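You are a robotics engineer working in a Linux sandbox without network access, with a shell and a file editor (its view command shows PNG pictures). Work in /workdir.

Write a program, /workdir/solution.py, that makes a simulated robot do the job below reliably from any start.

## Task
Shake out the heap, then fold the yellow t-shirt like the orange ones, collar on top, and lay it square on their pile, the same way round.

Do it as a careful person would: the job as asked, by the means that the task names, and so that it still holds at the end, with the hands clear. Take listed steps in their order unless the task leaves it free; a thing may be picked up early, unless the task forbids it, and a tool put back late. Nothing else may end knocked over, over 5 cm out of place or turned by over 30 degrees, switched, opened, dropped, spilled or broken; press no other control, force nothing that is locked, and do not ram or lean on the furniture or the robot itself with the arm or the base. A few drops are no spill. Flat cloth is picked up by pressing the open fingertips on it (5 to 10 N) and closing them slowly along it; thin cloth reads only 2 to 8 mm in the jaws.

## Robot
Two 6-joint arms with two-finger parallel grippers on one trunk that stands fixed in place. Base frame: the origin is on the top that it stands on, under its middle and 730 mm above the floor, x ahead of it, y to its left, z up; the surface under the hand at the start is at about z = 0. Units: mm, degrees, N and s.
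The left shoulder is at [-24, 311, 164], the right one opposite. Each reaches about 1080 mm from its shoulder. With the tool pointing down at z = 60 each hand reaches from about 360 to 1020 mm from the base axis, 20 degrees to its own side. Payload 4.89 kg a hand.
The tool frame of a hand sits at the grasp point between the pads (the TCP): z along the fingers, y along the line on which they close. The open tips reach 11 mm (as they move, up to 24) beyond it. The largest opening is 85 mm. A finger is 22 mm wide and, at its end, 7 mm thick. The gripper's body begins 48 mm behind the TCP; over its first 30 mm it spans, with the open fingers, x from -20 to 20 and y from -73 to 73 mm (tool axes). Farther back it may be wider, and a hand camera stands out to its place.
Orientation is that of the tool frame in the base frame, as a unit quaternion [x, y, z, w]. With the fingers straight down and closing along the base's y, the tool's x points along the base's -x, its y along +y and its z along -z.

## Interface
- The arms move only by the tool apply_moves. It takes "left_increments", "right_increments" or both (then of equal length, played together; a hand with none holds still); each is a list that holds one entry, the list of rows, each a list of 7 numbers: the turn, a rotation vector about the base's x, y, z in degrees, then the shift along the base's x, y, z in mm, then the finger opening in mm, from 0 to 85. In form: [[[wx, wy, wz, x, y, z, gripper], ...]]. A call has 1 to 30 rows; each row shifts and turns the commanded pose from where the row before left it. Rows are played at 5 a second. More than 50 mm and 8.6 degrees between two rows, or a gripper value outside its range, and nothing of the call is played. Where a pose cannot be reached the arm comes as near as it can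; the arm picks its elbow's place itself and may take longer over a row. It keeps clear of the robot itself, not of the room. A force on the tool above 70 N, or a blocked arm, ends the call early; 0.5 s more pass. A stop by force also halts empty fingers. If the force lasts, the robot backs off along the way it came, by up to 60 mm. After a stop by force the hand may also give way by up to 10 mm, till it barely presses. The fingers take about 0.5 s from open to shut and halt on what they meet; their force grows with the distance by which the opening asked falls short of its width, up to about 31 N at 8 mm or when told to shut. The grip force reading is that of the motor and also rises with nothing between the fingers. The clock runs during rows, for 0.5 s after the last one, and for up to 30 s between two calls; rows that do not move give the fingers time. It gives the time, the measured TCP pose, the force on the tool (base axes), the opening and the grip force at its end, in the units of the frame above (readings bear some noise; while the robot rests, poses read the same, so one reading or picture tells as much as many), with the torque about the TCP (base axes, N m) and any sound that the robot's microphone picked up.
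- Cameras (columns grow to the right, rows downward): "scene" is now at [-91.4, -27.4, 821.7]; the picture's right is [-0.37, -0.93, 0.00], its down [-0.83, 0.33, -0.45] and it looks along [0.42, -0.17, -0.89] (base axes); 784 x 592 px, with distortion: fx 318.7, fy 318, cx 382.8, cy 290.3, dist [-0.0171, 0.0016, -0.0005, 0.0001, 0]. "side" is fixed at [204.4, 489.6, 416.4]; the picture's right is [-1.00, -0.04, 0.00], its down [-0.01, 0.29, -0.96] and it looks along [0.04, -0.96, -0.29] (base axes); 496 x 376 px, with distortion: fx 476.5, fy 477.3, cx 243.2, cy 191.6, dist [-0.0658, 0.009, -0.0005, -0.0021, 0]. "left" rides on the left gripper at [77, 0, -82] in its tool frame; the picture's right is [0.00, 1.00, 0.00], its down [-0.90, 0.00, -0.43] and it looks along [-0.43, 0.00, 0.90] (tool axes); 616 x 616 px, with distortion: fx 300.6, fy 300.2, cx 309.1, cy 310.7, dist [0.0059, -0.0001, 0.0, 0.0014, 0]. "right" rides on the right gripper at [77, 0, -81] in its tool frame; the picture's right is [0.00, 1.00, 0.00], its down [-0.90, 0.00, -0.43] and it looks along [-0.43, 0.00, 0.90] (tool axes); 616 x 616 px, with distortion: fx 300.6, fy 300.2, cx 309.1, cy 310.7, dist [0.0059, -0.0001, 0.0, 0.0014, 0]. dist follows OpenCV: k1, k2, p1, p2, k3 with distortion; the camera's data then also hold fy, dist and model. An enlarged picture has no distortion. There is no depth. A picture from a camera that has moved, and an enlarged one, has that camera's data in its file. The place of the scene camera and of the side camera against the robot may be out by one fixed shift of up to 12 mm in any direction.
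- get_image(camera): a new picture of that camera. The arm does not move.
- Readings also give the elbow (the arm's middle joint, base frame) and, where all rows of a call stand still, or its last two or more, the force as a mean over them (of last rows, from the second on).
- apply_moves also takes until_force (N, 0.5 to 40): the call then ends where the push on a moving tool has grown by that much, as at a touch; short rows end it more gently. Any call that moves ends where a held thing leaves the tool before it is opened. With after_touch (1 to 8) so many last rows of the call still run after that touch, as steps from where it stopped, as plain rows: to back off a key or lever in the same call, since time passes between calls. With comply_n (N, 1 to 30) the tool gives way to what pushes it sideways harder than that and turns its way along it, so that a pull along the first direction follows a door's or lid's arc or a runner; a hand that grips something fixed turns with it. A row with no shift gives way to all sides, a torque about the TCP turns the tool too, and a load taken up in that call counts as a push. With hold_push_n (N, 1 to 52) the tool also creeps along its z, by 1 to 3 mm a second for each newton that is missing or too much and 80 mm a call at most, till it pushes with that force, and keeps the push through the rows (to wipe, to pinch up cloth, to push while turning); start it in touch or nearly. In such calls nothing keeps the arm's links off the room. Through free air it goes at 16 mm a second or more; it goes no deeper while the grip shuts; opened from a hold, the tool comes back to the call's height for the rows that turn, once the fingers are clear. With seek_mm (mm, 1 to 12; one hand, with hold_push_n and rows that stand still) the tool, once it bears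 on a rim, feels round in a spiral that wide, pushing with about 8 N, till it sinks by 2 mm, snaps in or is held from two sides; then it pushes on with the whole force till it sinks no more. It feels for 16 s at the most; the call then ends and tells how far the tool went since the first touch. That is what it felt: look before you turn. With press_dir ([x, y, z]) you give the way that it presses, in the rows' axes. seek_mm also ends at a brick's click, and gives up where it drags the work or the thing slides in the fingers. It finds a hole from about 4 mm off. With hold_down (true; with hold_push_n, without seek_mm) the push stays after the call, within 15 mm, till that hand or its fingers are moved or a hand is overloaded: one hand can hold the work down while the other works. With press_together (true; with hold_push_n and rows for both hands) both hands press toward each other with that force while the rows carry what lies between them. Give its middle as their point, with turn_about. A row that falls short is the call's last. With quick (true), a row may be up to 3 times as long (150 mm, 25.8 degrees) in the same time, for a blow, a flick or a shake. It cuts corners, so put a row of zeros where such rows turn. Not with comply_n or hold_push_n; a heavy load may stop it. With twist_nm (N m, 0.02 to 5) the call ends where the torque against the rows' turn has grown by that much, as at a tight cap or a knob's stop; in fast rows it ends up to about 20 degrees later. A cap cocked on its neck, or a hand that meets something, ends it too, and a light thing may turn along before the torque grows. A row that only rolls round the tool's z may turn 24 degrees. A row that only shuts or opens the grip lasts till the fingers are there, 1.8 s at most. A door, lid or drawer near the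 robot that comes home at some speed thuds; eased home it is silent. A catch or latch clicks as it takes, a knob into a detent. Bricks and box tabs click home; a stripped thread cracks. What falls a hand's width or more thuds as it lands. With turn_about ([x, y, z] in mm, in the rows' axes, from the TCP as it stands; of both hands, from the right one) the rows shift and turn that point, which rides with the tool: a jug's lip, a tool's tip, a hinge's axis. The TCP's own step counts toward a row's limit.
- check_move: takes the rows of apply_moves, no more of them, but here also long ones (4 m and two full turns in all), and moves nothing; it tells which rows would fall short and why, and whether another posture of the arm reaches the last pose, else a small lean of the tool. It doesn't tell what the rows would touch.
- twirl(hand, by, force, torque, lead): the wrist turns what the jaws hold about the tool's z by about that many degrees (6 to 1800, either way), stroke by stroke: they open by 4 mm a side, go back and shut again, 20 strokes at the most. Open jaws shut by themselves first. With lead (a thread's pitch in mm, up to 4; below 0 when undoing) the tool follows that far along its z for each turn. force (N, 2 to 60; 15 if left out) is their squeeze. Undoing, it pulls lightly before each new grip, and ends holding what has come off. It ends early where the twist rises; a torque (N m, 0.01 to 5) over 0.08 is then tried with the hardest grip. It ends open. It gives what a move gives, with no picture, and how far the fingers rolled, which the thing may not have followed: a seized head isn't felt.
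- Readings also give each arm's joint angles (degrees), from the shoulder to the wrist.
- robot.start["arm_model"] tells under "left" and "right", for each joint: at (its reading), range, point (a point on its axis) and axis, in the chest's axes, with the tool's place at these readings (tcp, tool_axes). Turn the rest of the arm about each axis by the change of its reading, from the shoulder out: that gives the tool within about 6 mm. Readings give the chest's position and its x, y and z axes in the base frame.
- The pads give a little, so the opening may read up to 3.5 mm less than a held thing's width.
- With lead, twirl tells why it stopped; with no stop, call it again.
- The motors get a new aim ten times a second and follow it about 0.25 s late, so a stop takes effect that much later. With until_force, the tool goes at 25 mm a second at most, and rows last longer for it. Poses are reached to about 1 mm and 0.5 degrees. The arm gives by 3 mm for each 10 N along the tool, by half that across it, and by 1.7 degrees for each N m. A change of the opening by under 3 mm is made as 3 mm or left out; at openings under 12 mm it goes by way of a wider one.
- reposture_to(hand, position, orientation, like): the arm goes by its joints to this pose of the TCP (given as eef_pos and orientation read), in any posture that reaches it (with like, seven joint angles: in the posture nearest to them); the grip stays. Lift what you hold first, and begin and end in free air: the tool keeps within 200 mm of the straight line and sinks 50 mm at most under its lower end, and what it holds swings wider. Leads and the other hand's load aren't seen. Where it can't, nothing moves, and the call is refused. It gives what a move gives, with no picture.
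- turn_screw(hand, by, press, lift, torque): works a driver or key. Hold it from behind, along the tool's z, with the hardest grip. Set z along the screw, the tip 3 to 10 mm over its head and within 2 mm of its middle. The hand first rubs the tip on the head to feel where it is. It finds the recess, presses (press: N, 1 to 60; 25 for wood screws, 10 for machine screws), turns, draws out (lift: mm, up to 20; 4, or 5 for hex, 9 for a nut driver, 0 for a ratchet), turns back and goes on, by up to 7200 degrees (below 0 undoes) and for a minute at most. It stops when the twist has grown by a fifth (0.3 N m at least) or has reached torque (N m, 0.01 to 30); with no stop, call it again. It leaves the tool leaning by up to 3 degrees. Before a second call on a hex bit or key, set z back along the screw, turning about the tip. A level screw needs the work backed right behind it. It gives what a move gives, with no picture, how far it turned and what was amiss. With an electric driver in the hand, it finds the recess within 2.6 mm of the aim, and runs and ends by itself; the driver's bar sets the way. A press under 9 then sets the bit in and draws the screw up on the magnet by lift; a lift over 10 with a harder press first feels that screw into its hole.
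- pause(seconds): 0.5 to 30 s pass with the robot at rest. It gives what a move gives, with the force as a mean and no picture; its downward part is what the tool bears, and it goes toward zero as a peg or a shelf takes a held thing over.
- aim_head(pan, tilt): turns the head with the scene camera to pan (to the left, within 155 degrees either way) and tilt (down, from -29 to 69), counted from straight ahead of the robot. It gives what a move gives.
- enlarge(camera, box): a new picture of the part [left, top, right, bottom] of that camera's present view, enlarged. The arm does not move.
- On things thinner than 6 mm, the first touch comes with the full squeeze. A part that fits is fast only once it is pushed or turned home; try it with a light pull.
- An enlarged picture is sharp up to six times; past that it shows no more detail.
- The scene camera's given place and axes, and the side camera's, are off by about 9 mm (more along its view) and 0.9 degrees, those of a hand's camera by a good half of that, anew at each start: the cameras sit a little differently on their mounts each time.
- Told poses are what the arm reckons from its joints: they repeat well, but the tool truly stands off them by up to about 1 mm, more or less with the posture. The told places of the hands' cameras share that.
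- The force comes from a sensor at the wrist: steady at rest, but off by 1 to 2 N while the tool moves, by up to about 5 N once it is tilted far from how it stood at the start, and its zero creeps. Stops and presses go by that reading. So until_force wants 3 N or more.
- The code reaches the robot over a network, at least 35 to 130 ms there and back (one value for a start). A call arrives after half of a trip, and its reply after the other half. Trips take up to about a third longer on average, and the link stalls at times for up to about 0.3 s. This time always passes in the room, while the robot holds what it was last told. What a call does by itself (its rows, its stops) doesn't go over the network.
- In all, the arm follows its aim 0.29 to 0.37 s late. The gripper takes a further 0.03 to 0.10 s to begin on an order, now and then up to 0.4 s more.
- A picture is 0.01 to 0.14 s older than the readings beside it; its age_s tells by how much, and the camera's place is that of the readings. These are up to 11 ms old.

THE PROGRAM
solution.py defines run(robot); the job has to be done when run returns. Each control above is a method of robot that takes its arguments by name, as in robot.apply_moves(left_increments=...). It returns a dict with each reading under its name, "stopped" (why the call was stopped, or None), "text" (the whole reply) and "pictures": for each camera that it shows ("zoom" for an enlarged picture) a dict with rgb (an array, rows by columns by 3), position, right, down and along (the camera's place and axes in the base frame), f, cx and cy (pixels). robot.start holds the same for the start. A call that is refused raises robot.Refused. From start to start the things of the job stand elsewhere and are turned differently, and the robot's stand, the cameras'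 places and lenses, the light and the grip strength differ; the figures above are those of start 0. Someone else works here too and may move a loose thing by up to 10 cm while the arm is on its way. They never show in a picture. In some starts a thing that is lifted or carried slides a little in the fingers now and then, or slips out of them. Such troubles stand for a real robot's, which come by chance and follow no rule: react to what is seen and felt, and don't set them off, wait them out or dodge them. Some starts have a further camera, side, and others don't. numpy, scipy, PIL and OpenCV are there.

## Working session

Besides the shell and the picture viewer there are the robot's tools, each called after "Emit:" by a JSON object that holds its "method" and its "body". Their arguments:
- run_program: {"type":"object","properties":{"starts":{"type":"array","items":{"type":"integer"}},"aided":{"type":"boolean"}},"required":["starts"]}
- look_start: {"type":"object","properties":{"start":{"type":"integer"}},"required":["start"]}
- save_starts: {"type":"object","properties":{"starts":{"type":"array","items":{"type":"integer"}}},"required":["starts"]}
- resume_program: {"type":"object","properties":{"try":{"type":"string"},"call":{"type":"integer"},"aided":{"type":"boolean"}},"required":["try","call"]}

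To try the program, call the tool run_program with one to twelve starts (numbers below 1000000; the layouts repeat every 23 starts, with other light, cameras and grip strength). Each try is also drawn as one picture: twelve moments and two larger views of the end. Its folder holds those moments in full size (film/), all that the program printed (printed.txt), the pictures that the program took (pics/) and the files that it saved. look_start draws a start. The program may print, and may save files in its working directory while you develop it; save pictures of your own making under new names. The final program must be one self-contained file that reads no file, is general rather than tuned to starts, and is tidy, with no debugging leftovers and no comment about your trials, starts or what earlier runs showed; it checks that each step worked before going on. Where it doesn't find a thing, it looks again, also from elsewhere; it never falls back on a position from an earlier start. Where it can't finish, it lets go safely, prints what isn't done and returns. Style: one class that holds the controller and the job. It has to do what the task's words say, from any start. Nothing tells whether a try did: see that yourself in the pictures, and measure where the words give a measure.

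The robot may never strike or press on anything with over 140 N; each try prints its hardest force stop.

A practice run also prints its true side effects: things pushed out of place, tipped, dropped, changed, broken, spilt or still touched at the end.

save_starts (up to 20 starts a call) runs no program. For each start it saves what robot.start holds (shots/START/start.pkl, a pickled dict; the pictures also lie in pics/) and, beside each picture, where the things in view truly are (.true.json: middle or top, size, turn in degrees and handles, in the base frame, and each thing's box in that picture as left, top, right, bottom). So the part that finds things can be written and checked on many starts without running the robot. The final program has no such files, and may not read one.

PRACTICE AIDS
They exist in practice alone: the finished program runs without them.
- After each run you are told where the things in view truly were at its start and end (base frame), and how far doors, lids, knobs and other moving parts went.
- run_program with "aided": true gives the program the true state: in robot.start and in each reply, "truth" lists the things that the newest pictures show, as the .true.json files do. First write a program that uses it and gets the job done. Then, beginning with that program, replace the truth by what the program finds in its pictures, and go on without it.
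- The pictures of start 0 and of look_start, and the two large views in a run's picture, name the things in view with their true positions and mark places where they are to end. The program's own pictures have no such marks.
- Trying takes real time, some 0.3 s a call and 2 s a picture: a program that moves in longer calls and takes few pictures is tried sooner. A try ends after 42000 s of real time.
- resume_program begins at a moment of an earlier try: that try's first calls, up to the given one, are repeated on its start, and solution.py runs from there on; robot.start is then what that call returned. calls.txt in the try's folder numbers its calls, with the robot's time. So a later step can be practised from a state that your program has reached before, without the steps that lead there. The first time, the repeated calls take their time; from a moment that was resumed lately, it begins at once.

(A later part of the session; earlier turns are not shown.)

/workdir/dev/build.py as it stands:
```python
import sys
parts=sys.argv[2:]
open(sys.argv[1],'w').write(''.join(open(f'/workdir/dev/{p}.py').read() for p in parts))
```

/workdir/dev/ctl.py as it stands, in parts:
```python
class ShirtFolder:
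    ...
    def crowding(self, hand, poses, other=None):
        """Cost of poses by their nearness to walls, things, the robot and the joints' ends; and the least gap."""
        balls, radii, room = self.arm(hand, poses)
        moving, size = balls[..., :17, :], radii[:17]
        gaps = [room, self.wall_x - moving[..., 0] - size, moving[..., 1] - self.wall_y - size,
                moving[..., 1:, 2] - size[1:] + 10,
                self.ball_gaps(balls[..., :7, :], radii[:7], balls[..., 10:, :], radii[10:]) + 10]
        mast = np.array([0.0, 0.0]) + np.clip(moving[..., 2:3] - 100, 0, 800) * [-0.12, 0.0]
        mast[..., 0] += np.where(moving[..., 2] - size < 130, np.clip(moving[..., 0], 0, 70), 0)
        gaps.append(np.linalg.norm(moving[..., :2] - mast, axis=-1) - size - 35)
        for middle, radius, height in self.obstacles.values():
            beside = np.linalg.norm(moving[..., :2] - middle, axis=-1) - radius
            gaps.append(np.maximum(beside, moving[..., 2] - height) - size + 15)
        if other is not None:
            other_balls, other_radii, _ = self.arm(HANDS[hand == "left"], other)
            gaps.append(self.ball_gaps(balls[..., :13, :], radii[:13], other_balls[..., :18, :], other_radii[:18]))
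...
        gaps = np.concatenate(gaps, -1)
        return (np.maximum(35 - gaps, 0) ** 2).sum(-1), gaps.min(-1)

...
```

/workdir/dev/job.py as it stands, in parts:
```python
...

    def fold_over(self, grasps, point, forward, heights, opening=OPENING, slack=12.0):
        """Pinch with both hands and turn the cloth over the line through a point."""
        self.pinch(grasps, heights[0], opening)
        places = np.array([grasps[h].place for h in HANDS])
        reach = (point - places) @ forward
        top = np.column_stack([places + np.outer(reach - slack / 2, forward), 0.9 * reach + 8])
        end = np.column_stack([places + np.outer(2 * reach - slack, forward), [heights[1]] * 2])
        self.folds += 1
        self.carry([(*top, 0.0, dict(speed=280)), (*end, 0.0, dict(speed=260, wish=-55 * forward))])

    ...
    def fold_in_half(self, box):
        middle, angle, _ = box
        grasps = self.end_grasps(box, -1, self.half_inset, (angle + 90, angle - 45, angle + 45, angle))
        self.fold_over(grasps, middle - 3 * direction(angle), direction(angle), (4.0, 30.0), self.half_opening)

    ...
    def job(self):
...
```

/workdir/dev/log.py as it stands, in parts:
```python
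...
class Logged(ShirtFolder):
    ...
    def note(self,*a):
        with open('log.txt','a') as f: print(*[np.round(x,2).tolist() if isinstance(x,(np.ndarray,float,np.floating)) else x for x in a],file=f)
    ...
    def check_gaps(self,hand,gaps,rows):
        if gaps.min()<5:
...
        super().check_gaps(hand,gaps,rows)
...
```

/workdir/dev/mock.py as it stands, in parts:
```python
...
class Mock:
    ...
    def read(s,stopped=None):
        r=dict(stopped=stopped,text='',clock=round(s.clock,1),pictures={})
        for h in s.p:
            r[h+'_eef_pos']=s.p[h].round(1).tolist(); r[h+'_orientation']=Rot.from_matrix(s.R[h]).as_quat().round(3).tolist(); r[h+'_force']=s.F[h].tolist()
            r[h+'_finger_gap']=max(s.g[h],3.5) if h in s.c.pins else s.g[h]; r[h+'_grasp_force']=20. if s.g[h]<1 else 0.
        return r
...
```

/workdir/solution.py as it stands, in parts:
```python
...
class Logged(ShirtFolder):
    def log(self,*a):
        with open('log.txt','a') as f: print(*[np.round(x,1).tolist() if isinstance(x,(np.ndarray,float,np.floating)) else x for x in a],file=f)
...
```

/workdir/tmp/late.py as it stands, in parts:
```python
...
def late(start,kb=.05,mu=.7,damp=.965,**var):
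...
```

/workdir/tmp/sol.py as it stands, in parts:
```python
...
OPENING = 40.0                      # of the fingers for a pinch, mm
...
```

View /workdir/tmp/m1.png

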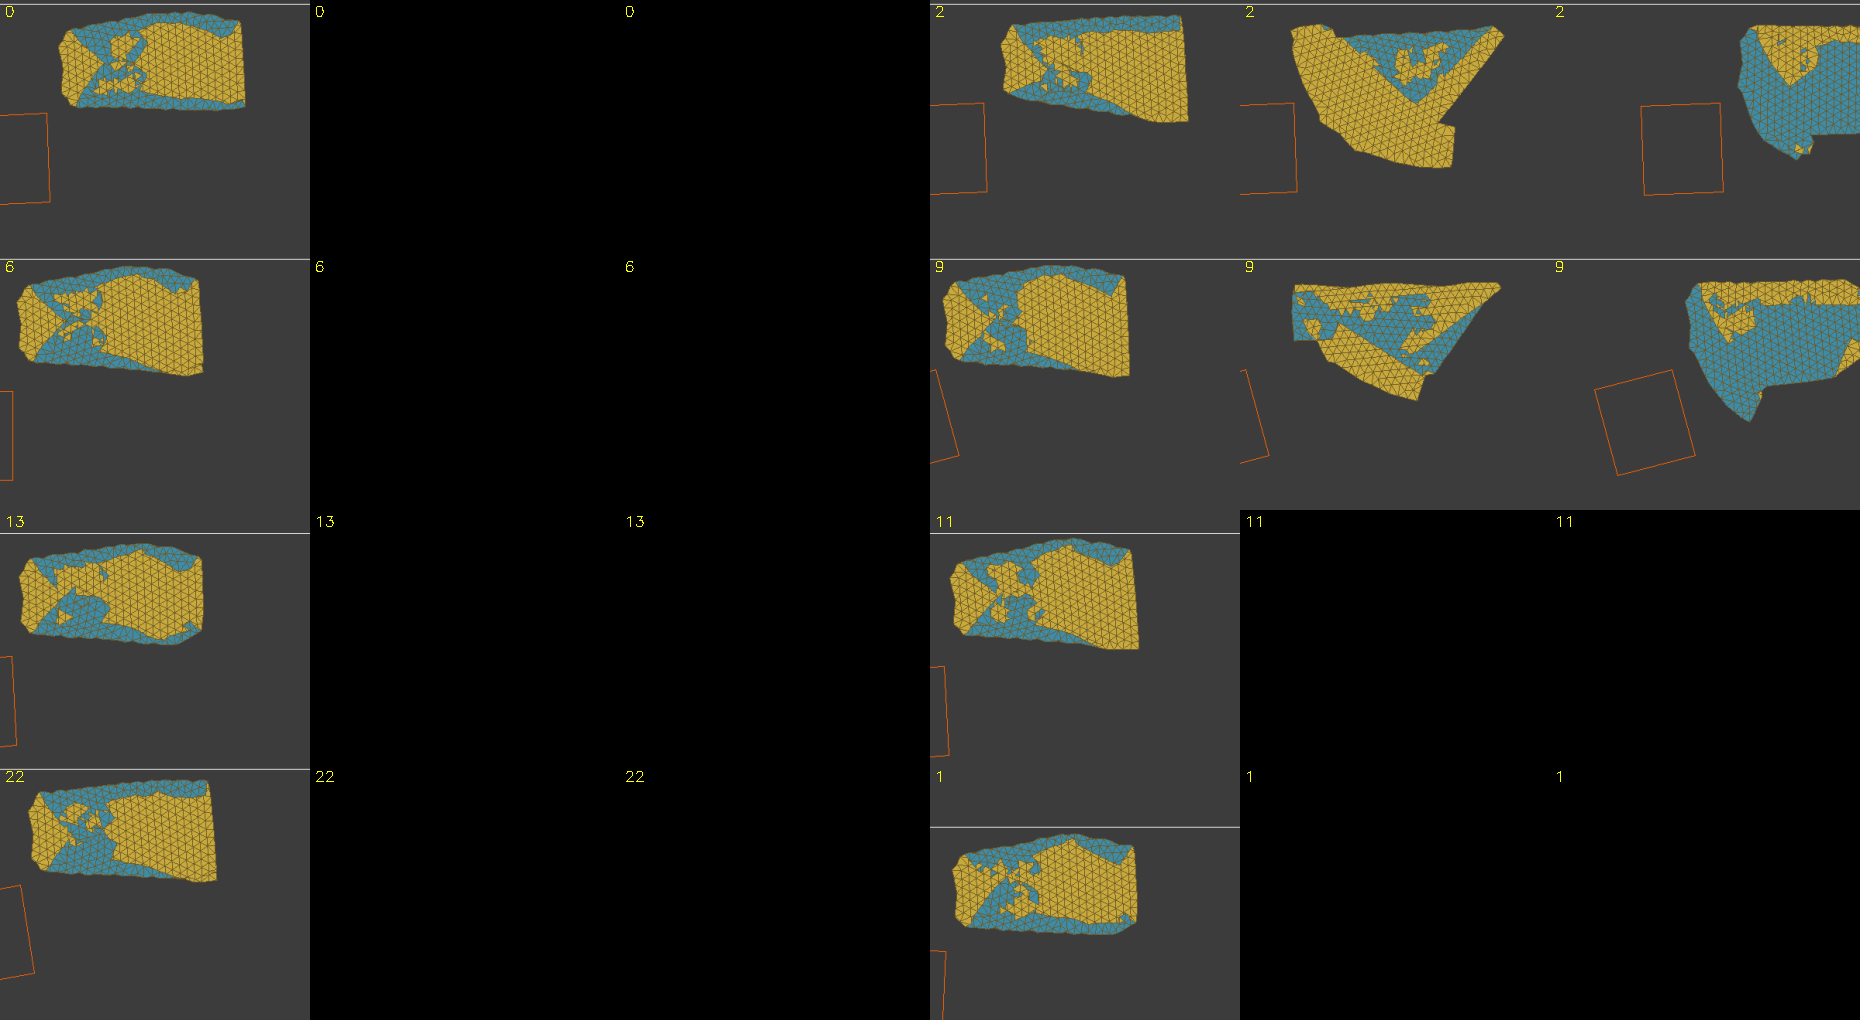

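```bash
cd /workdir; python3 - <<'E'
p='dev/ctl.py'; s=open(p).read()
s=s.replace("        gaps = np.concatenate(gaps, -1)\n","        self.parts = gaps  # DEV\n        gaps = np.concatenate(gaps, -1)\n")
open(p,'w').write(s)
p='dev/log.py'; s=open(p).read()
s=s.replace("i=gaps.argmin(); self.note('      tight',hand,round(float(gaps.min())),'row',int(i),'of',len(rows),rows[i].round())",
"i=gaps.argmin(); k=int(np.argmin([p[i].min() for p in self.parts])); name=(['joint','wallx','wally','table','self','mast']+list(self.obstacles)+['arm'])[k]; j=int(self.parts[k][i].argmin())\n            self.note('      tight',hand,round(float(gaps.min())),name,divmod(j,18) if name=='arm' else divmod(j,10) if name=='self' else j,'row',int(i),'of',len(rows),rows[i].round().astype(int).tolist())")
open(p,'w').write(s)
p='dev/job.py'; s=open(p).read()
s=s.replace("self.half_inset, (angle + 90,))","self.half_inset, (angle + 90, angle - 45, angle + 45, angle))")
s=s.replace("heights, opening=OPENING, slack=20.0):","heights, opening=OPENING, slack=12.0):")
open(p,'w').write(s)
p='tmp/late.py'; s=open(p).read()
s=s.replace("kb=.12","kb=.05").replace("n[:110]","n[:130]")
open(p,'w').write(s)
E
python3 dev/build.py tmp/sol.py head ctl survey match job log ids e4; OMP_NUM_THREADS=1 python3 tmp/late.py "[{}]" 0 2 6 9 13 11 22 1 2>&1 | uniq
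```

```text
/workdir/dev/mock.py:147: RuntimeWarning: invalid value encountered in cast
  U=(project(p,c.x)*8).astype(np.int32); ok=((c.x-p['position'])@p['along']>30)[c.T].all(1); m=c.uv[c.T].mean(1)
0
   36
   side fold 103.2 -0.1 2.5 [-0.7, -0.3] 1.0 1.0 0
   box [495.7, -249.4] 92.5 [462.2, 226.1] [8.6, 12.9]
   box [482.0, -95.0] 90.0 [246.0, 236.0] [14.0, 24.0]
2
   28
   side fold 103.3 -0.2 2.5 [-0.6, -0.1] 1.0 1.0 0
   box [505.4, -275.0] 93.0 [461.9, 230.8] [12.3, 17.1]
         tight left -5 joint 0 row 7 of 10 [604, -485, 114, -42, 30, -27, 40]
         tight left 0 joint 0 row 0 of 12 [604, -485, 2, -42, 30, -27, 0]
   box [485.5, -124.3] 91.5 [239.1, 246.6] [27.4, 37.6]
   TROUBLE the right hand holds no cloth
6
   49
   side fold 103.7 -0.1 2.4 [-0.5, -0.2] 1.0 1.0 0
   box [501.1, -136.2] 93.0 [456.4, 226.5] [7.9, 18.3]
   box [477.9, 22.3] 105.0 [241.5, 264.1] [13.9, 12.9]
9
   36
   side fold 104.2 -0.2 2.4 [-0.4, 0.4] 1.0 1.0 0
   box [496.0, -126.1] 92.0 [460.0, 224.2] [8.7, 24.2]
   box [492.8, 22.5] 86.0 [246.6, 224.2] [7.2, 21.9]
         tight left 3 wallx 1 row 5 of 8 [584, 116, 122, -94, -1, -10, 40]
         tight left 3 wallx 1 row 0 of 28 [584, 116, 2, -94, -1, -10, 0]
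13
   28
   side fold 104.6 -0.1 2.7 [0.7, 1.1] 0.9 1.0 0
   box [446.8, -136.4] 92.5 [463.0, 233.6] [9.1, 14.6]
   box [423.5, 23.0] 92.0 [241.0, 253.0] [8.2, 17.1]
   TROUBLE the right hand holds no cloth
11
   63
   side fold 104.1 -0.2 2.3 [-0.2, 0.5] 1.0 1.0 0
   box [461.1, -160.6] 88.0 [431.6, 229.4] [27.2, 16.7]
   box [452.7, -6.7] 94.5 [239.3, 261.1] [26.2, 15.2]
22
   37
   side fold 104.7 -0.0 1.3 [0.8, 0.9] 0.9 1.0 0
   box [494.4, -170.0] 90.5 [464.5, 228.9] [8.3, 6.5]
   box [489.9, -11.2] 92.0 [253.8, 245.5] [14.4, 13.4]
1
   28
   side fold 103.9 -0.0 2.4 [0.6, 0.6] 1.0 1.0 0
         tight left -5 mast 0 row 6 of 8 [68, -32, 22, 84, 3, 30, 40]
         tight left -5 mast 0 row 0 of 9 [68, -32, 2, 84, 3, 30, 0]
   box [353.5, -166.6] 89.0 [434.9, 230.7] [27.7, 16.5]
   box [347.1, -35.4] 92.5 [237.3, 246.6] [18.3, 27.2]
         tight left 1 wallx 1 row 5 of 8 [438, 63, 122, -88, 1, -20, 40]
   TROUBLE the right hand holds no cloth
```

View /workdir/tmp/m1.png

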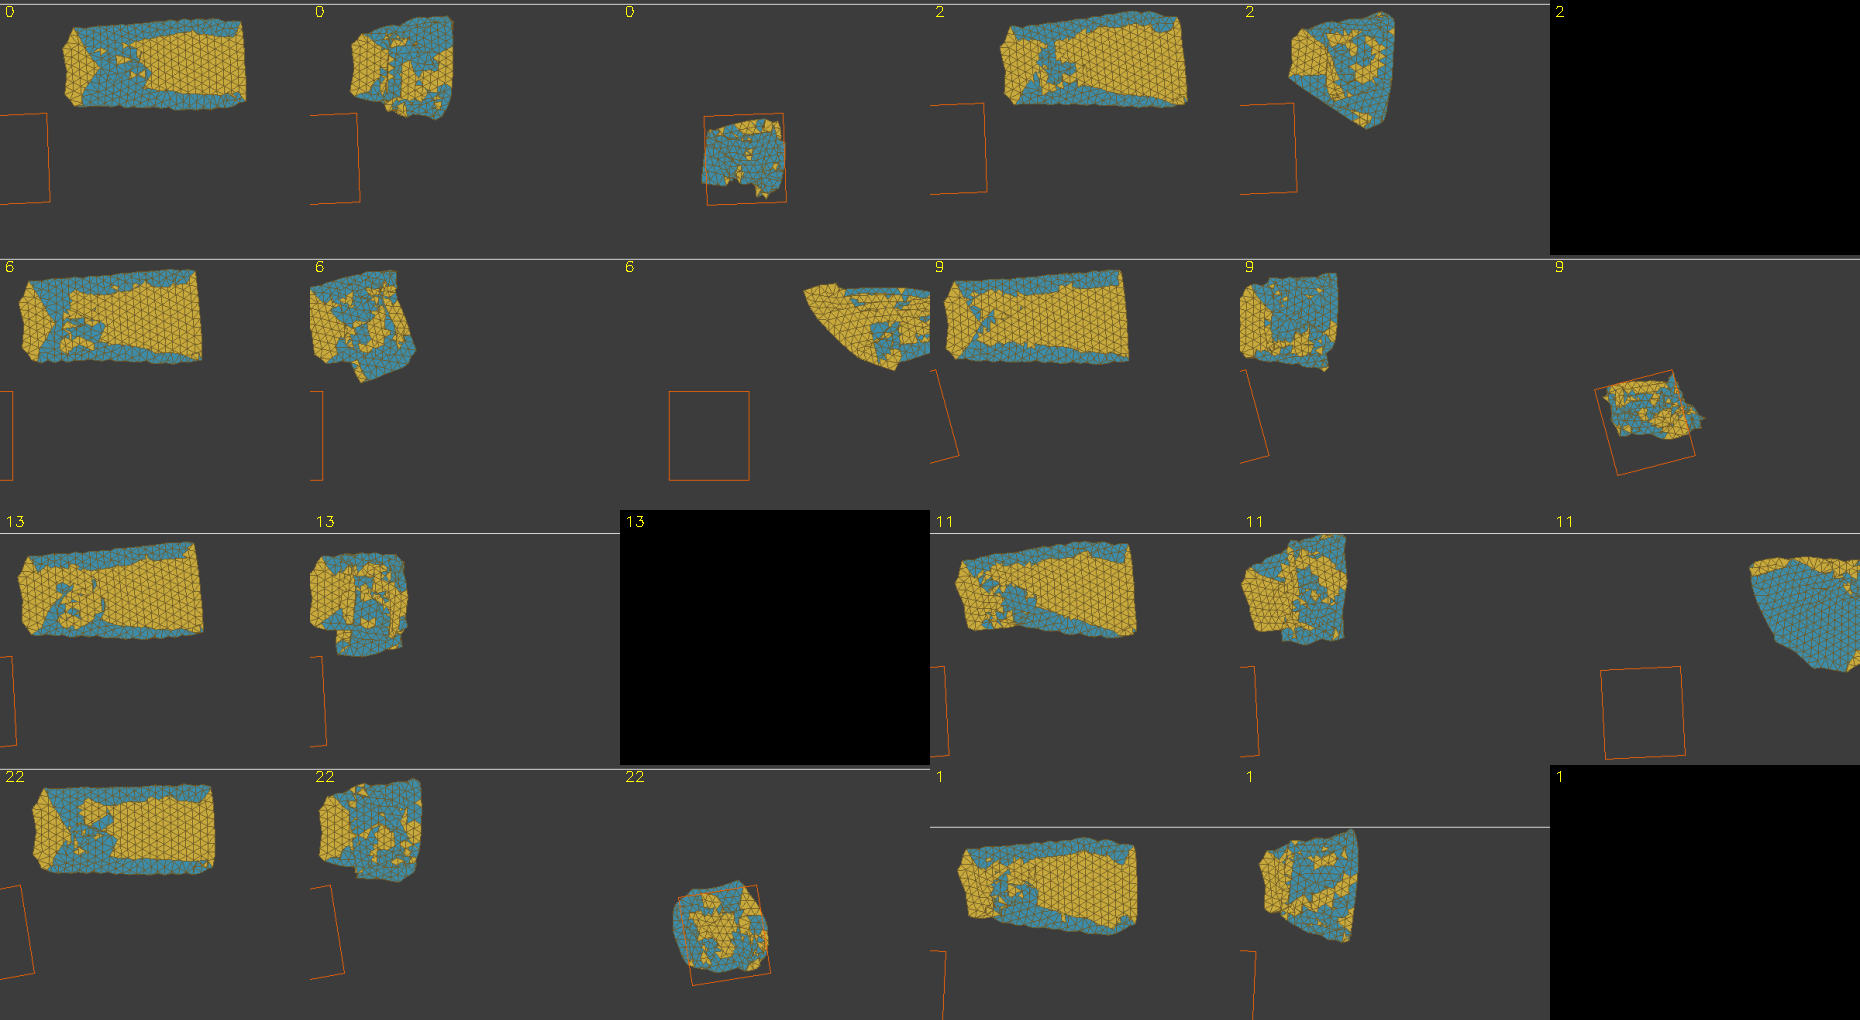

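```bash
cd /workdir && ls && ls dev tmp runs && wc -l dev/*.py
```

```text
dev
pics
runs
shots
solution.py
start0
tmp
dev:
build.py
ctl.py
e1.py
e2.py
e3.py
e4.py
head.py
ids.py
job.py
layouts.json
lib0.py
log.py
m.sh
match.py
mock.py
runmock.py
survey.py

runs:
002_start1
004_start0
005_start0
005_start10
005_start12
005_start14
005_start15
005_start2
005_start3
005_start5
005_start6
005_start7
005_start8
005_start9
006_start0
006_start10
006_start12
006_start13
006_start2
006_start22
006_start3
006_start5
006_start6
006_start7
006_start8
006_start9

tmp:
geo.py
late.py
lib.py
m1.png
m2.png
mock0
mock13
mock2
mock22
mock5
mock7
mock9
mont.py
mv.py
o1.py
plans_late.json
side.py
sol.py
stages.py
t1.py
t2.py
    3 dev/build.py
  384 dev/ctl.py
   14 dev/e1.py
   27 dev/e2.py
   99 dev/e3.py
   29 dev/e4.py
   74 dev/head.py
    4 dev/ids.py
  361 dev/job.py
   47 dev/lib0.py
   40 dev/log.py
   94 dev/match.py
  167 dev/mock.py
    8 dev/runmock.py
   65 dev/survey.py
 1416 total
```

```bash
cd /workdir && cat dev/head.py dev/ctl.py
```

```text
"""Shake out the yellow t-shirt, fold it like the orange ones and lay it on their pile."""
import itertools
import math
from collections import namedtuple

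import cv2
import numpy as np
from scipy import ndimage
from scipy.spatial.transform import Rotation

HANDS = ("left", "right")
DOWN = np.diag([-1.0, 1.0, -1.0])   # tool axes with the fingers down, closing along y
ROW_TIME = 0.2
OPENING = 40.0                      # of the fingers for a pinch, mm
TIP = 24.0                          # shut fingertips beyond the TCP, mm

# Arm dimensions, mm.
UPPER_ARM, FOREARM, WRIST_SIDE, WRIST_AHEAD, WRIST_TO_TCP = 425.0, 392.0, 134.0, 100.0, 242.0

# Top view of the table: base-frame place of its first pixel, mm per pixel, size.
MAP_X, MAP_Y, MAP_STEP, MAP_SHAPE = 760.0, 620.0, 2.0, (480, 720)

# The flat shirt, mm: across from its middle line and along from the hem. Half of the outline and its corners.
PATTERN = np.array([(0, 0), (168, 0), (175, 286), (216, 266), (279, 352), (220, 400), (156, 436),
                    (74, 468), (60, 481), (0, 471)], float)
CORNERS = {"hem": (PATTERN[1], (0.7, -0.7)), "sleeve": (PATTERN[4], (1.0, 0.1))}

LENGTH = PATTERN[:, 1].max()
INSET = 18.0                        # a pinch lies this far inside a corner
SIDE_HOLD = {"left": np.array([244.0, 348.0]), "right": np.array([143.0, 25.0])}  # cloth at the fingertips

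# How far the job is from its goal with these corners in the left and the right hand.
DETOURS = {("sleeve", "hem"): 0.0, ("sleeve", "sleeve"): 1.0, ("hem", "hem"): 1.5, ("hem", "sleeve"): 2.5}
TIME_LIMIT = 600.0
PILE_TOP = 47.0

# Where to pinch, the headings along which the fingers may close, the hand's turn to come, the lean wished for.
Grasp = namedtuple("Grasp", "place closings turn wish", defaults=(0.0, np.zeros(2)))


class Trouble(Exception):
    """A step did not work out; the job goes on from a fresh look."""


class NoWay(Trouble):
    """The planner found no free way; nothing has moved."""


def unit(v):
    v = np.asarray(v, float)
    return v / np.maximum(np.linalg.norm(v, axis=-1, keepdims=True), 1e-9)


def heading(v):
    return math.degrees(math.atan2(v[1], v[0]))


def direction(degrees):
    return np.array([math.cos(math.radians(degrees)), math.sin(math.radians(degrees))])


def wrap(degrees):
    return (degrees + 180.0) % 360.0 - 180.0


def left_of(v):
    return np.array([-v[1], v[0]])


def stop(xy=None, z=None, yaw=None, lean=None, grip=None, speed=400.0, rows=1, wish=None):
    """A waypoint of the fingertips. What is left out stays; the planner picks a missing lean, near the wish."""
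    return dict(xy=xy, z=z, yaw=yaw, lean=lean, grip=grip, speed=speed, rows=rows, wish=wish)


class ShirtFolder:
    def __init__(self, robot):
        self.robot = robot
        self.state = dict(robot.start)
        chest = np.array(self.state["chest position"], float)
        self.shoulder = {h: chest + self.state["arm_model"][h]["point"][0] for h in HANDS}
        self.grip = {h: 85.0 if self.gap(h) > 80 else self.gap(h) for h in HANDS}
        self.camera_mount = {h: np.array([77.0, 0.0, -82.0]) for h in HANDS}
        self.wall_x, self.wall_y = np.inf, -np.inf
        self.obstacles = {}             # name -> (middle, radius, height)
        self.pile = None                # middle, heading of the collar end, length and width
        self.folds = 0                  # how many folds the shirt should have by now
        self.let_go_at = []             # where two corners were last laid down
        self.lay_shift = np.zeros(2)    # learnt correction of the first fold at the left and the right hand
        self.mishaps = {}               # kinds of corners -> dislike from tries that led nowhere
        self.chance = np.random.default_rng(0)
        steps = np.arange(-80.0, 81.0, 10.0)
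        leans = np.stack(np.meshgrid(steps, steps), -1).reshape(-1, 2)
        self.leans = leans[np.linalg.norm(leans, axis=1) <= 81]
        rows, cols = np.indices(MAP_SHAPE)
        self.map_xy = self.to_table(np.stack([cols, rows], -1))

    # ---------------------------------------------------------------- readings

    def call(self, name, **arguments):
        reply = getattr(self.robot, name)(**arguments)
        self.state.update(reply)
        return reply

    def gap(self, hand):
        return float(self.state[hand + "_finger_gap"])

    def force(self, hand):
        return np.array(self.state[hand + "_force"], float)

    def pose(self, hand):
        """Fingertip place, yaw and lean of a hand as one vector."""
        axes = Rotation.from_quat(self.state[hand + "_orientation"]).as_matrix()
        along = axes[:, 2]
        lean = unit(along[:2]) * math.degrees(math.acos(np.clip(-along[2], -1, 1)))
        flat = self.axes(np.array([0, 0, 0, 0, *lean])).T @ axes
        yaw = -math.degrees(math.atan2(flat[1, 0], flat[0, 0]))
        return np.array([*(np.array(self.state[hand + "_eef_pos"]) + TIP * along), yaw, *lean])

    # ---------------------------------------------------------------- arm model

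    @staticmethod
    def axes(poses):
        """Tool axes for poses (x, y, z, yaw, lean to x, lean to y)."""
        flat = np.radians(np.reshape(poses, (-1, 6)))
        zero = np.zeros(len(flat))
        lean = Rotation.from_rotvec(np.stack([flat[:, 5], -flat[:, 4], zero], 1))
        yaw = Rotation.from_rotvec(np.stack([zero, zero, flat[:, 3]], 1))
        return ((lean * yaw).as_matrix() @ DOWN).reshape(np.shape(poses)[:-1] + (3, 3))

    def arm(self, hand, poses):
        """Balls that cover the arm at these poses, their radii, and how far the joints are from their ends."""
        mirror = np.array([1.0, -1.0 if hand == "left" else 1.0, 1.0])
        axes = self.axes(poses) * mirror[:, None]
        x, y, z = axes[..., 0], axes[..., 1], axes[..., 2]
        base, tip = self.shoulder[hand] * mirror, poses[..., :3] * mirror
        wrist = tip - (WRIST_TO_TCP + TIP) * z
        out = wrist - base
        radius = np.hypot(out[..., 0], out[..., 1])
        pan = np.arctan2(out[..., 1], out[..., 0]) - np.arcsin(WRIST_SIDE / np.maximum(radius, WRIST_SIDE + 1))
        zero = np.zeros_like(pan)
        ahead = np.stack([np.cos(pan), np.sin(pan), zero], -1)
        side = np.stack([-np.sin(pan), np.cos(pan), zero], -1)
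        link = unit(np.cross(z, side))
        knee = wrist - WRIST_AHEAD * link
        far, high = ((knee - base) * ahead).sum(-1), knee[..., 2] - base[2]
        span = np.hypot(far, high)
        cosine = (UPPER_ARM ** 2 + span ** 2 - FOREARM ** 2) / (2 * UPPER_ARM * np.maximum(span, 1))
        rise = np.arctan2(high, far) + np.arccos(np.clip(cosine, -1, 1))
        elbow = base + UPPER_ARM * (np.cos(rise)[..., None] * ahead + np.sin(rise)[..., None] * [0, 0, 1])
        cuff = knee - 127 * side
        roll = np.degrees(np.arctan2((np.cross(link, -x) * z).sum(-1), -(link * x).sum(-1)))
        camera = self.camera_mount[hand]
        balls = [(tip - 45 * z, 24), (tip - 90 * z + 38 * y, 24), (tip - 90 * z - 38 * y, 24),
                 (tip + camera[0] * x + (camera[2] - TIP) * z, 24), (tip - 145 * z, 50),
                 (wrist + 55 * z, 44), (wrist - 20 * z, 48), (knee - 15 * link, 48), (knee - 64 * side, 44),
                 (cuff - 15 * side, 48), (0.75 * cuff + 0.25 * elbow, 42), (0.5 * cuff + 0.5 * elbow, 42),
                 (0.25 * cuff + 0.75 * elbow, 44), (elbow + 10 * side, 64), (elbow + 150 * side, 68),
                 (0.33 * base + 0.67 * elbow + 138 * side, 52), (0.67 * base + 0.33 * elbow + 138 * side, 52),
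                 (base + 150 * side, 68), (base + 0 * side, 72), (base + 0 * side - [0, 0, 130], 80)]
        room = np.stack([UPPER_ARM + FOREARM - 10 - span, span - 125, radius - WRIST_SIDE - 25,
                         3 * (175 - np.abs(roll)), 300 * (0.9 - np.abs((z * side).sum(-1)))], -1)
        centres = np.stack([b[0] for b in balls], -2) * mirror
        return centres.astype(np.float32), np.array([b[1] for b in balls], np.float32), room

    @staticmethod
    def ball_gaps(a, a_radii, b, b_radii):
        square = (a * a).sum(-1)[..., :, None] + (b * b).sum(-1)[..., None, :] - 2 * a @ np.swapaxes(b, -1, -2)
        gaps = np.sqrt(np.maximum(square, 0)) - a_radii[:, None] - b_radii
        return gaps.reshape(gaps.shape[:-2] + (-1,))

    def crowding(self, hand, poses, other=None):
        """Cost of poses by their nearness to walls, things, the robot and the joints' ends; and the least gap."""
        balls, radii, room = self.arm(hand, poses)
        moving, size = balls[..., :17, :], radii[:17]
        gaps = [room, self.wall_x - moving[..., 0] - size, moving[..., 1] - self.wall_y - size,
                moving[..., 1:, 2] - size[1:] + 10,
                self.ball_gaps(balls[..., :7, :], radii[:7], balls[..., 10:, :], radii[10:]) + 10]
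        mast = np.array([0.0, 0.0]) + np.clip(moving[..., 2:3] - 100, 0, 800) * [-0.12, 0.0]
        mast[..., 0] += np.where(moving[..., 2] - size < 130, np.clip(moving[..., 0], 0, 70), 0)
        gaps.append(np.linalg.norm(moving[..., :2] - mast, axis=-1) - size - 35)
        for middle, radius, height in self.obstacles.values():
            beside = np.linalg.norm(moving[..., :2] - middle, axis=-1) - radius
            gaps.append(np.maximum(beside, moving[..., 2] - height) - size + 15)
        if other is not None:
            other_balls, other_radii, _ = self.arm(HANDS[hand == "left"], other)
            gaps.append(self.ball_gaps(balls[..., :13, :], radii[:13], other_balls[..., :18, :], other_radii[:18]))
        self.parts = gaps  # DEV
        gaps = np.concatenate(gaps, -1)
        return (np.maximum(35 - gaps, 0) ** 2).sum(-1), gaps.min(-1)

    # ---------------------------------------------------------------- moving

    def timetable(self, routes):
        """Rows (pose, opening, wished lean, its weight) of the hands through their waypoints; free leans are NaN."""
        now = {h: np.array([*self.pose(h), self.grip[h], *self.pose(h)[4:6], 0.02]) for h in routes}
        table = {h: [now[h].copy()] for h in routes}
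        for index in range(max(map(len, routes.values()))):
            goals, count = {}, 1
            for hand, route in routes.items():
                point = route[index] if index < len(route) else stop(lean=None if np.isnan(now[hand][4]) else now[hand][4:6])
                goal = now[hand].copy()
                goal[4:6], goal[7:] = np.nan, (0, 0, 0.02 if point["wish"] is None else 0.4)
                for key, part in (("xy", slice(0, 2)), ("z", 2), ("yaw", 3), ("lean", slice(4, 6)), ("grip", 6),
                                  ("lean", slice(7, 9)), ("wish", slice(7, 9))):
                    if point[key] is not None:
                        goal[part] = point[key]
                change = goal - now[hand]
                count = max(count, point["rows"], math.ceil(abs(change[3]) / 20 - 0.1),
                            math.ceil(np.linalg.norm(change[:3]) / (point["speed"] * ROW_TIME) - 0.1))
                goals[hand] = goal
            for hand, goal in goals.items():
                rows = now[hand] + np.outer(np.arange(1, count + 1) / count, goal - now[hand])
                if not np.abs(goal[4:6] - now[hand][4:6]).max() < 3:
                    rows[:, 4:6] = np.nan
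                rows[-1] = goal
                table[hand].extend(rows)
                now[hand] = goal
        return {h: np.array(rows) for h, rows in table.items()}

    def choose_leans(self, hand, rows, other):
        """Fill the free leans of a hand's rows with the smoothest ones that keep the arm clear."""
        free = np.isnan(rows[:, 4])
        if not free.any():
            return rows
        options = np.repeat(rows[:, None, :6], len(self.leans), 1)
        options[free, :, 4:6] = self.leans
        cost = np.zeros(options.shape[:2])
        cost[free] = self.crowding(hand, options[free], None if other is None else other[free, None, :6])[0]
        cost += rows[:, 9:] * ((options[..., 4:6] - rows[:, None, 7:9]) ** 2).sum(-1)
        total, came_from = cost[0], []
        for i in range(1, len(rows)):
            a, b = options[i, :, 4:6], options[i - 1, :, 4:6]
            steps = total + 0.6 * ((a * a).sum(1)[:, None] + (b * b).sum(1) - 2 * a @ b.T)
            came_from.append(steps.argmin(1))
            total = cost[i] + steps.min(1)
        picks = [int(total.argmin())]
        for back in reversed(came_from):
            picks.append(int(back[picks[-1]]))
        leans = options[np.arange(len(rows)), picks[::-1], 4:6]
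        rows = rows.copy()
        rows[free, 4:6] = ndimage.convolve1d(leans, [0.25, 0.5, 0.25], axis=0, mode="nearest")[free]
        return rows

    def plan(self, routes):
        """Rows (pose and opening) for the hands that move, clear of the room and of each other."""
        table = self.timetable(routes)
        count = len(next(iter(table.values())))
        plan = {h: None if h in table else np.tile(self.pose(h), (count, 1)) for h in HANDS}
        for hand in list(table) + list(table)[:len(table) - 1]:
            plan[hand] = self.choose_leans(hand, table[hand], plan[HANDS[hand == "left"]])
        turns = np.max([np.linalg.norm(np.diff(plan[h][:, 3:6], axis=0), axis=1) for h in table], 0)
        times = np.concatenate([[0]] + [i + np.arange(1, n + 1) / n
                                        for i, n in enumerate(np.maximum(np.ceil(turns / 23), 1))])
        plan = {h: np.stack([np.interp(times, np.arange(count), c) for c in plan[h].T[:7]], 1) for h in HANDS}
        for hand in table:
            gaps = self.crowding(hand, plan[hand][:, :6], plan[HANDS[hand == "left"]][:, :6])[1]
            self.check_gaps(hand, gaps, plan[hand])
        return {h: plan[h] for h in table}

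    def check_gaps(self, hand, gaps, rows):
        if gaps.min() < min(gaps[0], 0) - 12:
            raise NoWay(f"no free way for the {hand} arm")

    def move(self, **routes):
        """Take the hands through their waypoints together."""
        plan, increments = self.plan(routes), {}
        for hand, rows in plan.items():
            axes = self.axes(rows[:, :6])
            tcp = rows[:, :3] - TIP * axes[:, :, 2]
            pressing = self.force(hand)[2]
            if pressing > 3:            # the commanded pose lies under the measured one
                tcp[0, 2] -= 0.3 * min(pressing, 20)
            turns = Rotation.from_matrix(axes[1:] @ np.swapaxes(axes[:-1], 1, 2)).as_rotvec(degrees=True)
            increments[hand] = np.column_stack([turns, np.diff(tcp, axis=0), np.clip(rows[1:, 6], 0, 85)])
        for first in range(0, len(increments[hand]), 30):
            stopped = self.play({h: rows[first:first + 30] for h, rows in increments.items()}, quick=True)
            miss = max(np.linalg.norm(self.pose(h)[:3] - rows[:first + 31][-1, :3]) for h, rows in plan.items())
            if stopped or miss > 14:
                raise Trouble(f"a move ended early: {stopped or 'out of reach'}")

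    def travel(self, routes):
        """Take empty hands through their waypoints: together, else one after the other."""
        for hands in (list(routes), list(routes)[:1], list(routes)[1:]):
            try:
                if hands:
                    self.move(**{h: routes[h] for h in hands})
                    break
            except NoWay:
                continue
        else:
            raise NoWay("no free way for the arms")
        if len(hands) < len(routes):
            self.move(**{h: route for h, route in routes.items() if h not in hands})

    def play(self, increments, **options):
        """Play rows as they are; tell why they were stopped, if they were."""
        rows = {h + "_increments": [np.round(part, 3).tolist()] for h, part in increments.items()}
        try:
            reply = self.call("apply_moves", **rows, **options)
        except self.robot.Refused as refusal:
            raise Trouble(f"a move was refused: {refusal}")
        self.grip.update({h: float(part[-1][6]) for h, part in increments.items()})
        return reply["stopped"]

    # ---------------------------------------------------------------- seeing

    @staticmethod
    def to_table(pixels):
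        pixels = np.asarray(pixels, float)
        return np.stack([MAP_X - MAP_STEP * pixels[..., 1], MAP_Y - MAP_STEP * pixels[..., 0]], -1)

    @staticmethod
    def to_map(points):
        points = np.asarray(points, float)
        return np.stack([MAP_Y - points[..., 1], MAP_X - points[..., 0]], -1) / MAP_STEP

    @staticmethod
    def project(picture, points):
        rays = np.asarray(points, np.float32) - picture["position"].astype(np.float32)
        rays = rays @ np.stack([picture["right"], picture["down"], picture["along"]], 1).astype(np.float32)
        depth = np.maximum(rays[..., 2], 1)
        x, y = np.clip(rays[..., 0] / depth, -2, 2), np.clip(rays[..., 1] / depth, -2, 2)
        k1, k2, p1, p2, _ = map(float, picture.get("dist", np.zeros(5)))
        r2 = x * x + y * y
        gain = 1 + k1 * r2 + k2 * r2 * r2
        u = x * gain + 2 * p1 * x * y + p2 * (r2 + 2 * x * x)
        v = y * gain + 2 * p2 * x * y + p1 * (r2 + 2 * y * y)
        return picture["f"] * u + picture["cx"], picture.get("fy", picture["f"]) * v + picture["cy"]

    def photograph(self, hand):
        """A hand camera's picture, with the first row that the fingers may hide."""
        picture = dict(self.call("get_image", camera=hand)["pictures"][hand])
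        return self.mark_fingers(hand, picture)

    def mark_fingers(self, hand, picture):
        pose = self.pose(hand)
        reach = TIP if self.gap(hand) < 70 else 14
        edge = pose[:3] + self.axes(pose) @ [12, 0, reach - TIP]
        picture["last_row"] = float(self.project(picture, edge)[1]) - 8
        return picture

    def top_view(self, picture, height=0.0):
        """Log colours of the plane at this height, seen from above, and where they are known."""
        u, v = self.project(picture, np.dstack([self.map_xy, np.full(MAP_SHAPE, height)]))
        rows, cols = picture["rgb"].shape[:2]
        known = (u > 1) & (u < cols - 2) & (v > 1) & (v < min(rows - 2, picture.get("last_row", rows)))
        rgb = cv2.GaussianBlur(picture["rgb"].astype(np.float32), (0, 0), 0.6)
        return np.log(cv2.remap(rgb, u, v, cv2.INTER_LINEAR) + 6), known

    def on_table(self, margin=0.0):
        return (self.map_xy[..., 0] < self.wall_x - margin) & (self.map_xy[..., 1] > self.wall_y + margin)

    def colours(self, picture, height=0.0):
        """Masks of the colours in a top view, told apart against the colour of the table."""
        logs, known = self.top_view(picture, height)
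        red, blue = logs[..., 0] - logs[..., 1], logs[..., 1] - logs[..., 2]
        hue, light = blue - 1.5 * red, logs[..., 1]
        known &= self.on_table(-4)
        wood = known & (hue < 0.1) & (red > 0.1) & (red < 0.42) & (self.map_xy[..., 0] > 100)
        if wood.sum() < 500:
            raise Trouble("the table is not in view")
        red, blue, hue, light = (c - np.median(c[wood][::7]) for c in (red, blue, hue, light))
        return dict(known=known, light=light,
                    yellow=known & (hue > 0.27) & (blue > 0.1) & (red > -0.32) & (light > -0.7),
                    green=known & (hue > 0.35) & (red <= -0.32) & (blue > -0.2) & (light > -0.7),
                    white=known & (light > 0.35) & (red < -0.15) & (blue <= 0.1),
                    orange=known & (red > 0.08) & (blue > 0.05) & (hue < 0.1) & (light + red > 0.3),
                    blue=known & (red < -0.36) & (blue < -0.42))

    @staticmethod
    def largest(mask):
        count, labels, stats, _ = cv2.connectedComponentsWithStats(mask.astype(np.uint8), connectivity=4)
        return labels == 1 + np.argmax(stats[1:, cv2.CC_STAT_AREA]) if count > 1 else np.zeros_like(mask)

    @staticmethod
    def morph(mask, operation, size):
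        disc = cv2.getStructuringElement(cv2.MORPH_ELLIPSE, (size, size))
        return cv2.morphologyEx(mask.astype(np.uint8), operation, disc) > 0

    @staticmethod
    def filled(mask):
        outlines, _ = cv2.findContours(mask.astype(np.uint8), cv2.RETR_EXTERNAL, cv2.CHAIN_APPROX_SIMPLE)
        return cv2.drawContours(np.zeros(mask.shape, np.uint8), outlines, -1, 1, -1) > 0

    @staticmethod
    def hull(mask):
        canvas = np.zeros(mask.shape, np.uint8)
        if mask.any():
            cv2.fillConvexPoly(canvas, cv2.convexHull(cv2.findNonZero(mask.astype(np.uint8))), 1)
        return canvas > 0

    def shirt_mask(self, colours):
        yellow = self.morph(colours["yellow"], cv2.MORPH_OPEN, 3)
        body = self.largest(self.morph(yellow | colours["green"], cv2.MORPH_CLOSE, 3))
        if (body & yellow).sum() * MAP_STEP ** 2 < 3000:
            raise Trouble("the yellow shirt is not in view")
        return self.filled(body)

    def outline(self, mask):
        outlines, _ = cv2.findContours(mask.astype(np.uint8), cv2.RETR_EXTERNAL, cv2.CHAIN_APPROX_NONE)
        return self.to_table(max(outlines, key=len)[:, 0])

    # ---------------------------------------------------------------- pinching

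    def pinch_poses(self, grasps, height, alone=False):
        """For each hand's grasp, the pose with most room; and the cost of these poses."""
        options = {}
        for hand, grasp in grasps.items():
            poses, costs = [], []
            for rank, closing in enumerate(grasp.closings):
                for yaw in (wrap(closing + 90), wrap(closing - 90)):
                    for tilt in range(-50, 51, 10):
                        lean = tilt * direction(yaw) + direction(closing) * (direction(closing) @ grasp.wish)
                        poses.append([*grasp.place, height, yaw, *lean])
                        rolls = np.abs([yaw, yaw + grasp.turn])
                        costs.append(120 * rank + 0.4 * ((lean - grasp.wish) ** 2).sum() + 0.005 * (rolls ** 2).sum()
                                     + 0.02 * (np.maximum(rolls - 110, 0) ** 3).sum())
            poses = np.array(poses)
            costs = costs + self.crowding(hand, poses)[0]
            best = np.argsort(costs)[:16]
            options[hand] = poses[best], costs[best]
        if alone:
            return {hand: poses[best[0]]}, costs[best[0]]
        for hand in HANDS:
            options.setdefault(hand, (self.pose(hand)[None], np.zeros(1)))
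        (left, left_costs), (right, right_costs) = options["left"], options["right"]
        pairs = self.crowding("left", np.repeat(left[:, None], len(right), 1), right[None])[0]
        pairs += left_costs[:, None] + right_costs - self.crowding("left", left)[0][:, None]
        i, j = np.unravel_index(pairs.argmin(), pairs.shape)
        return {h: pose for h, pose in (("left", left[i]), ("right", right[j])) if h in grasps}, pairs[i, j]

    def approach(self, grasps, height, opening, clearance):
        """Bring the open fingertips just over their places: both together, else one after the other."""
        routes = {}
        for hand, pose in self.pinch_poses(grasps, height)[0].items():
            lean = pose[4:6]
            tilts = np.abs(np.sin(np.radians([lean @ direction(pose[3]), lean @ direction(pose[3] + 90)])))
            level = height + 2 + tilts @ [11, opening / 2 + 7]
            routes[hand] = [stop(pose[:2], height + clearance, pose[3], lean, opening, speed=650),
                            stop(z=level + 14, lean=lean, speed=550), stop(z=level, lean=lean)]
        self.travel(routes)

    def pinch(self, grasps, height=0.0, opening=OPENING, clearance=110.0, wait=4):
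        """Press the open fingertips on the cloth at each hand's place and shut them slowly along it."""
        self.approach(grasps, height, opening, clearance)
        rows = np.zeros((wait + 7, 7))
        rows[:, 6] = opening * np.concatenate([np.ones(wait), np.linspace(0.8, 0, 5), np.zeros(2)])
        rows[wait:wait + 5, 3] = [0.6, -0.6, 0.6, -0.6, 0.6]    # rows that move do not wait for the fingers
        self.play({h: rows for h in grasps}, hold_push_n=7.0)
        self.check_hold(*grasps)

    def holds(self, hand):
        return self.grip[hand] == 0 and 1.0 < self.gap(hand) < 30

    def check_hold(self, *hands):
        for hand in hands:
            if not self.holds(hand):
                raise Trouble(f"the {hand} hand holds no cloth")
```

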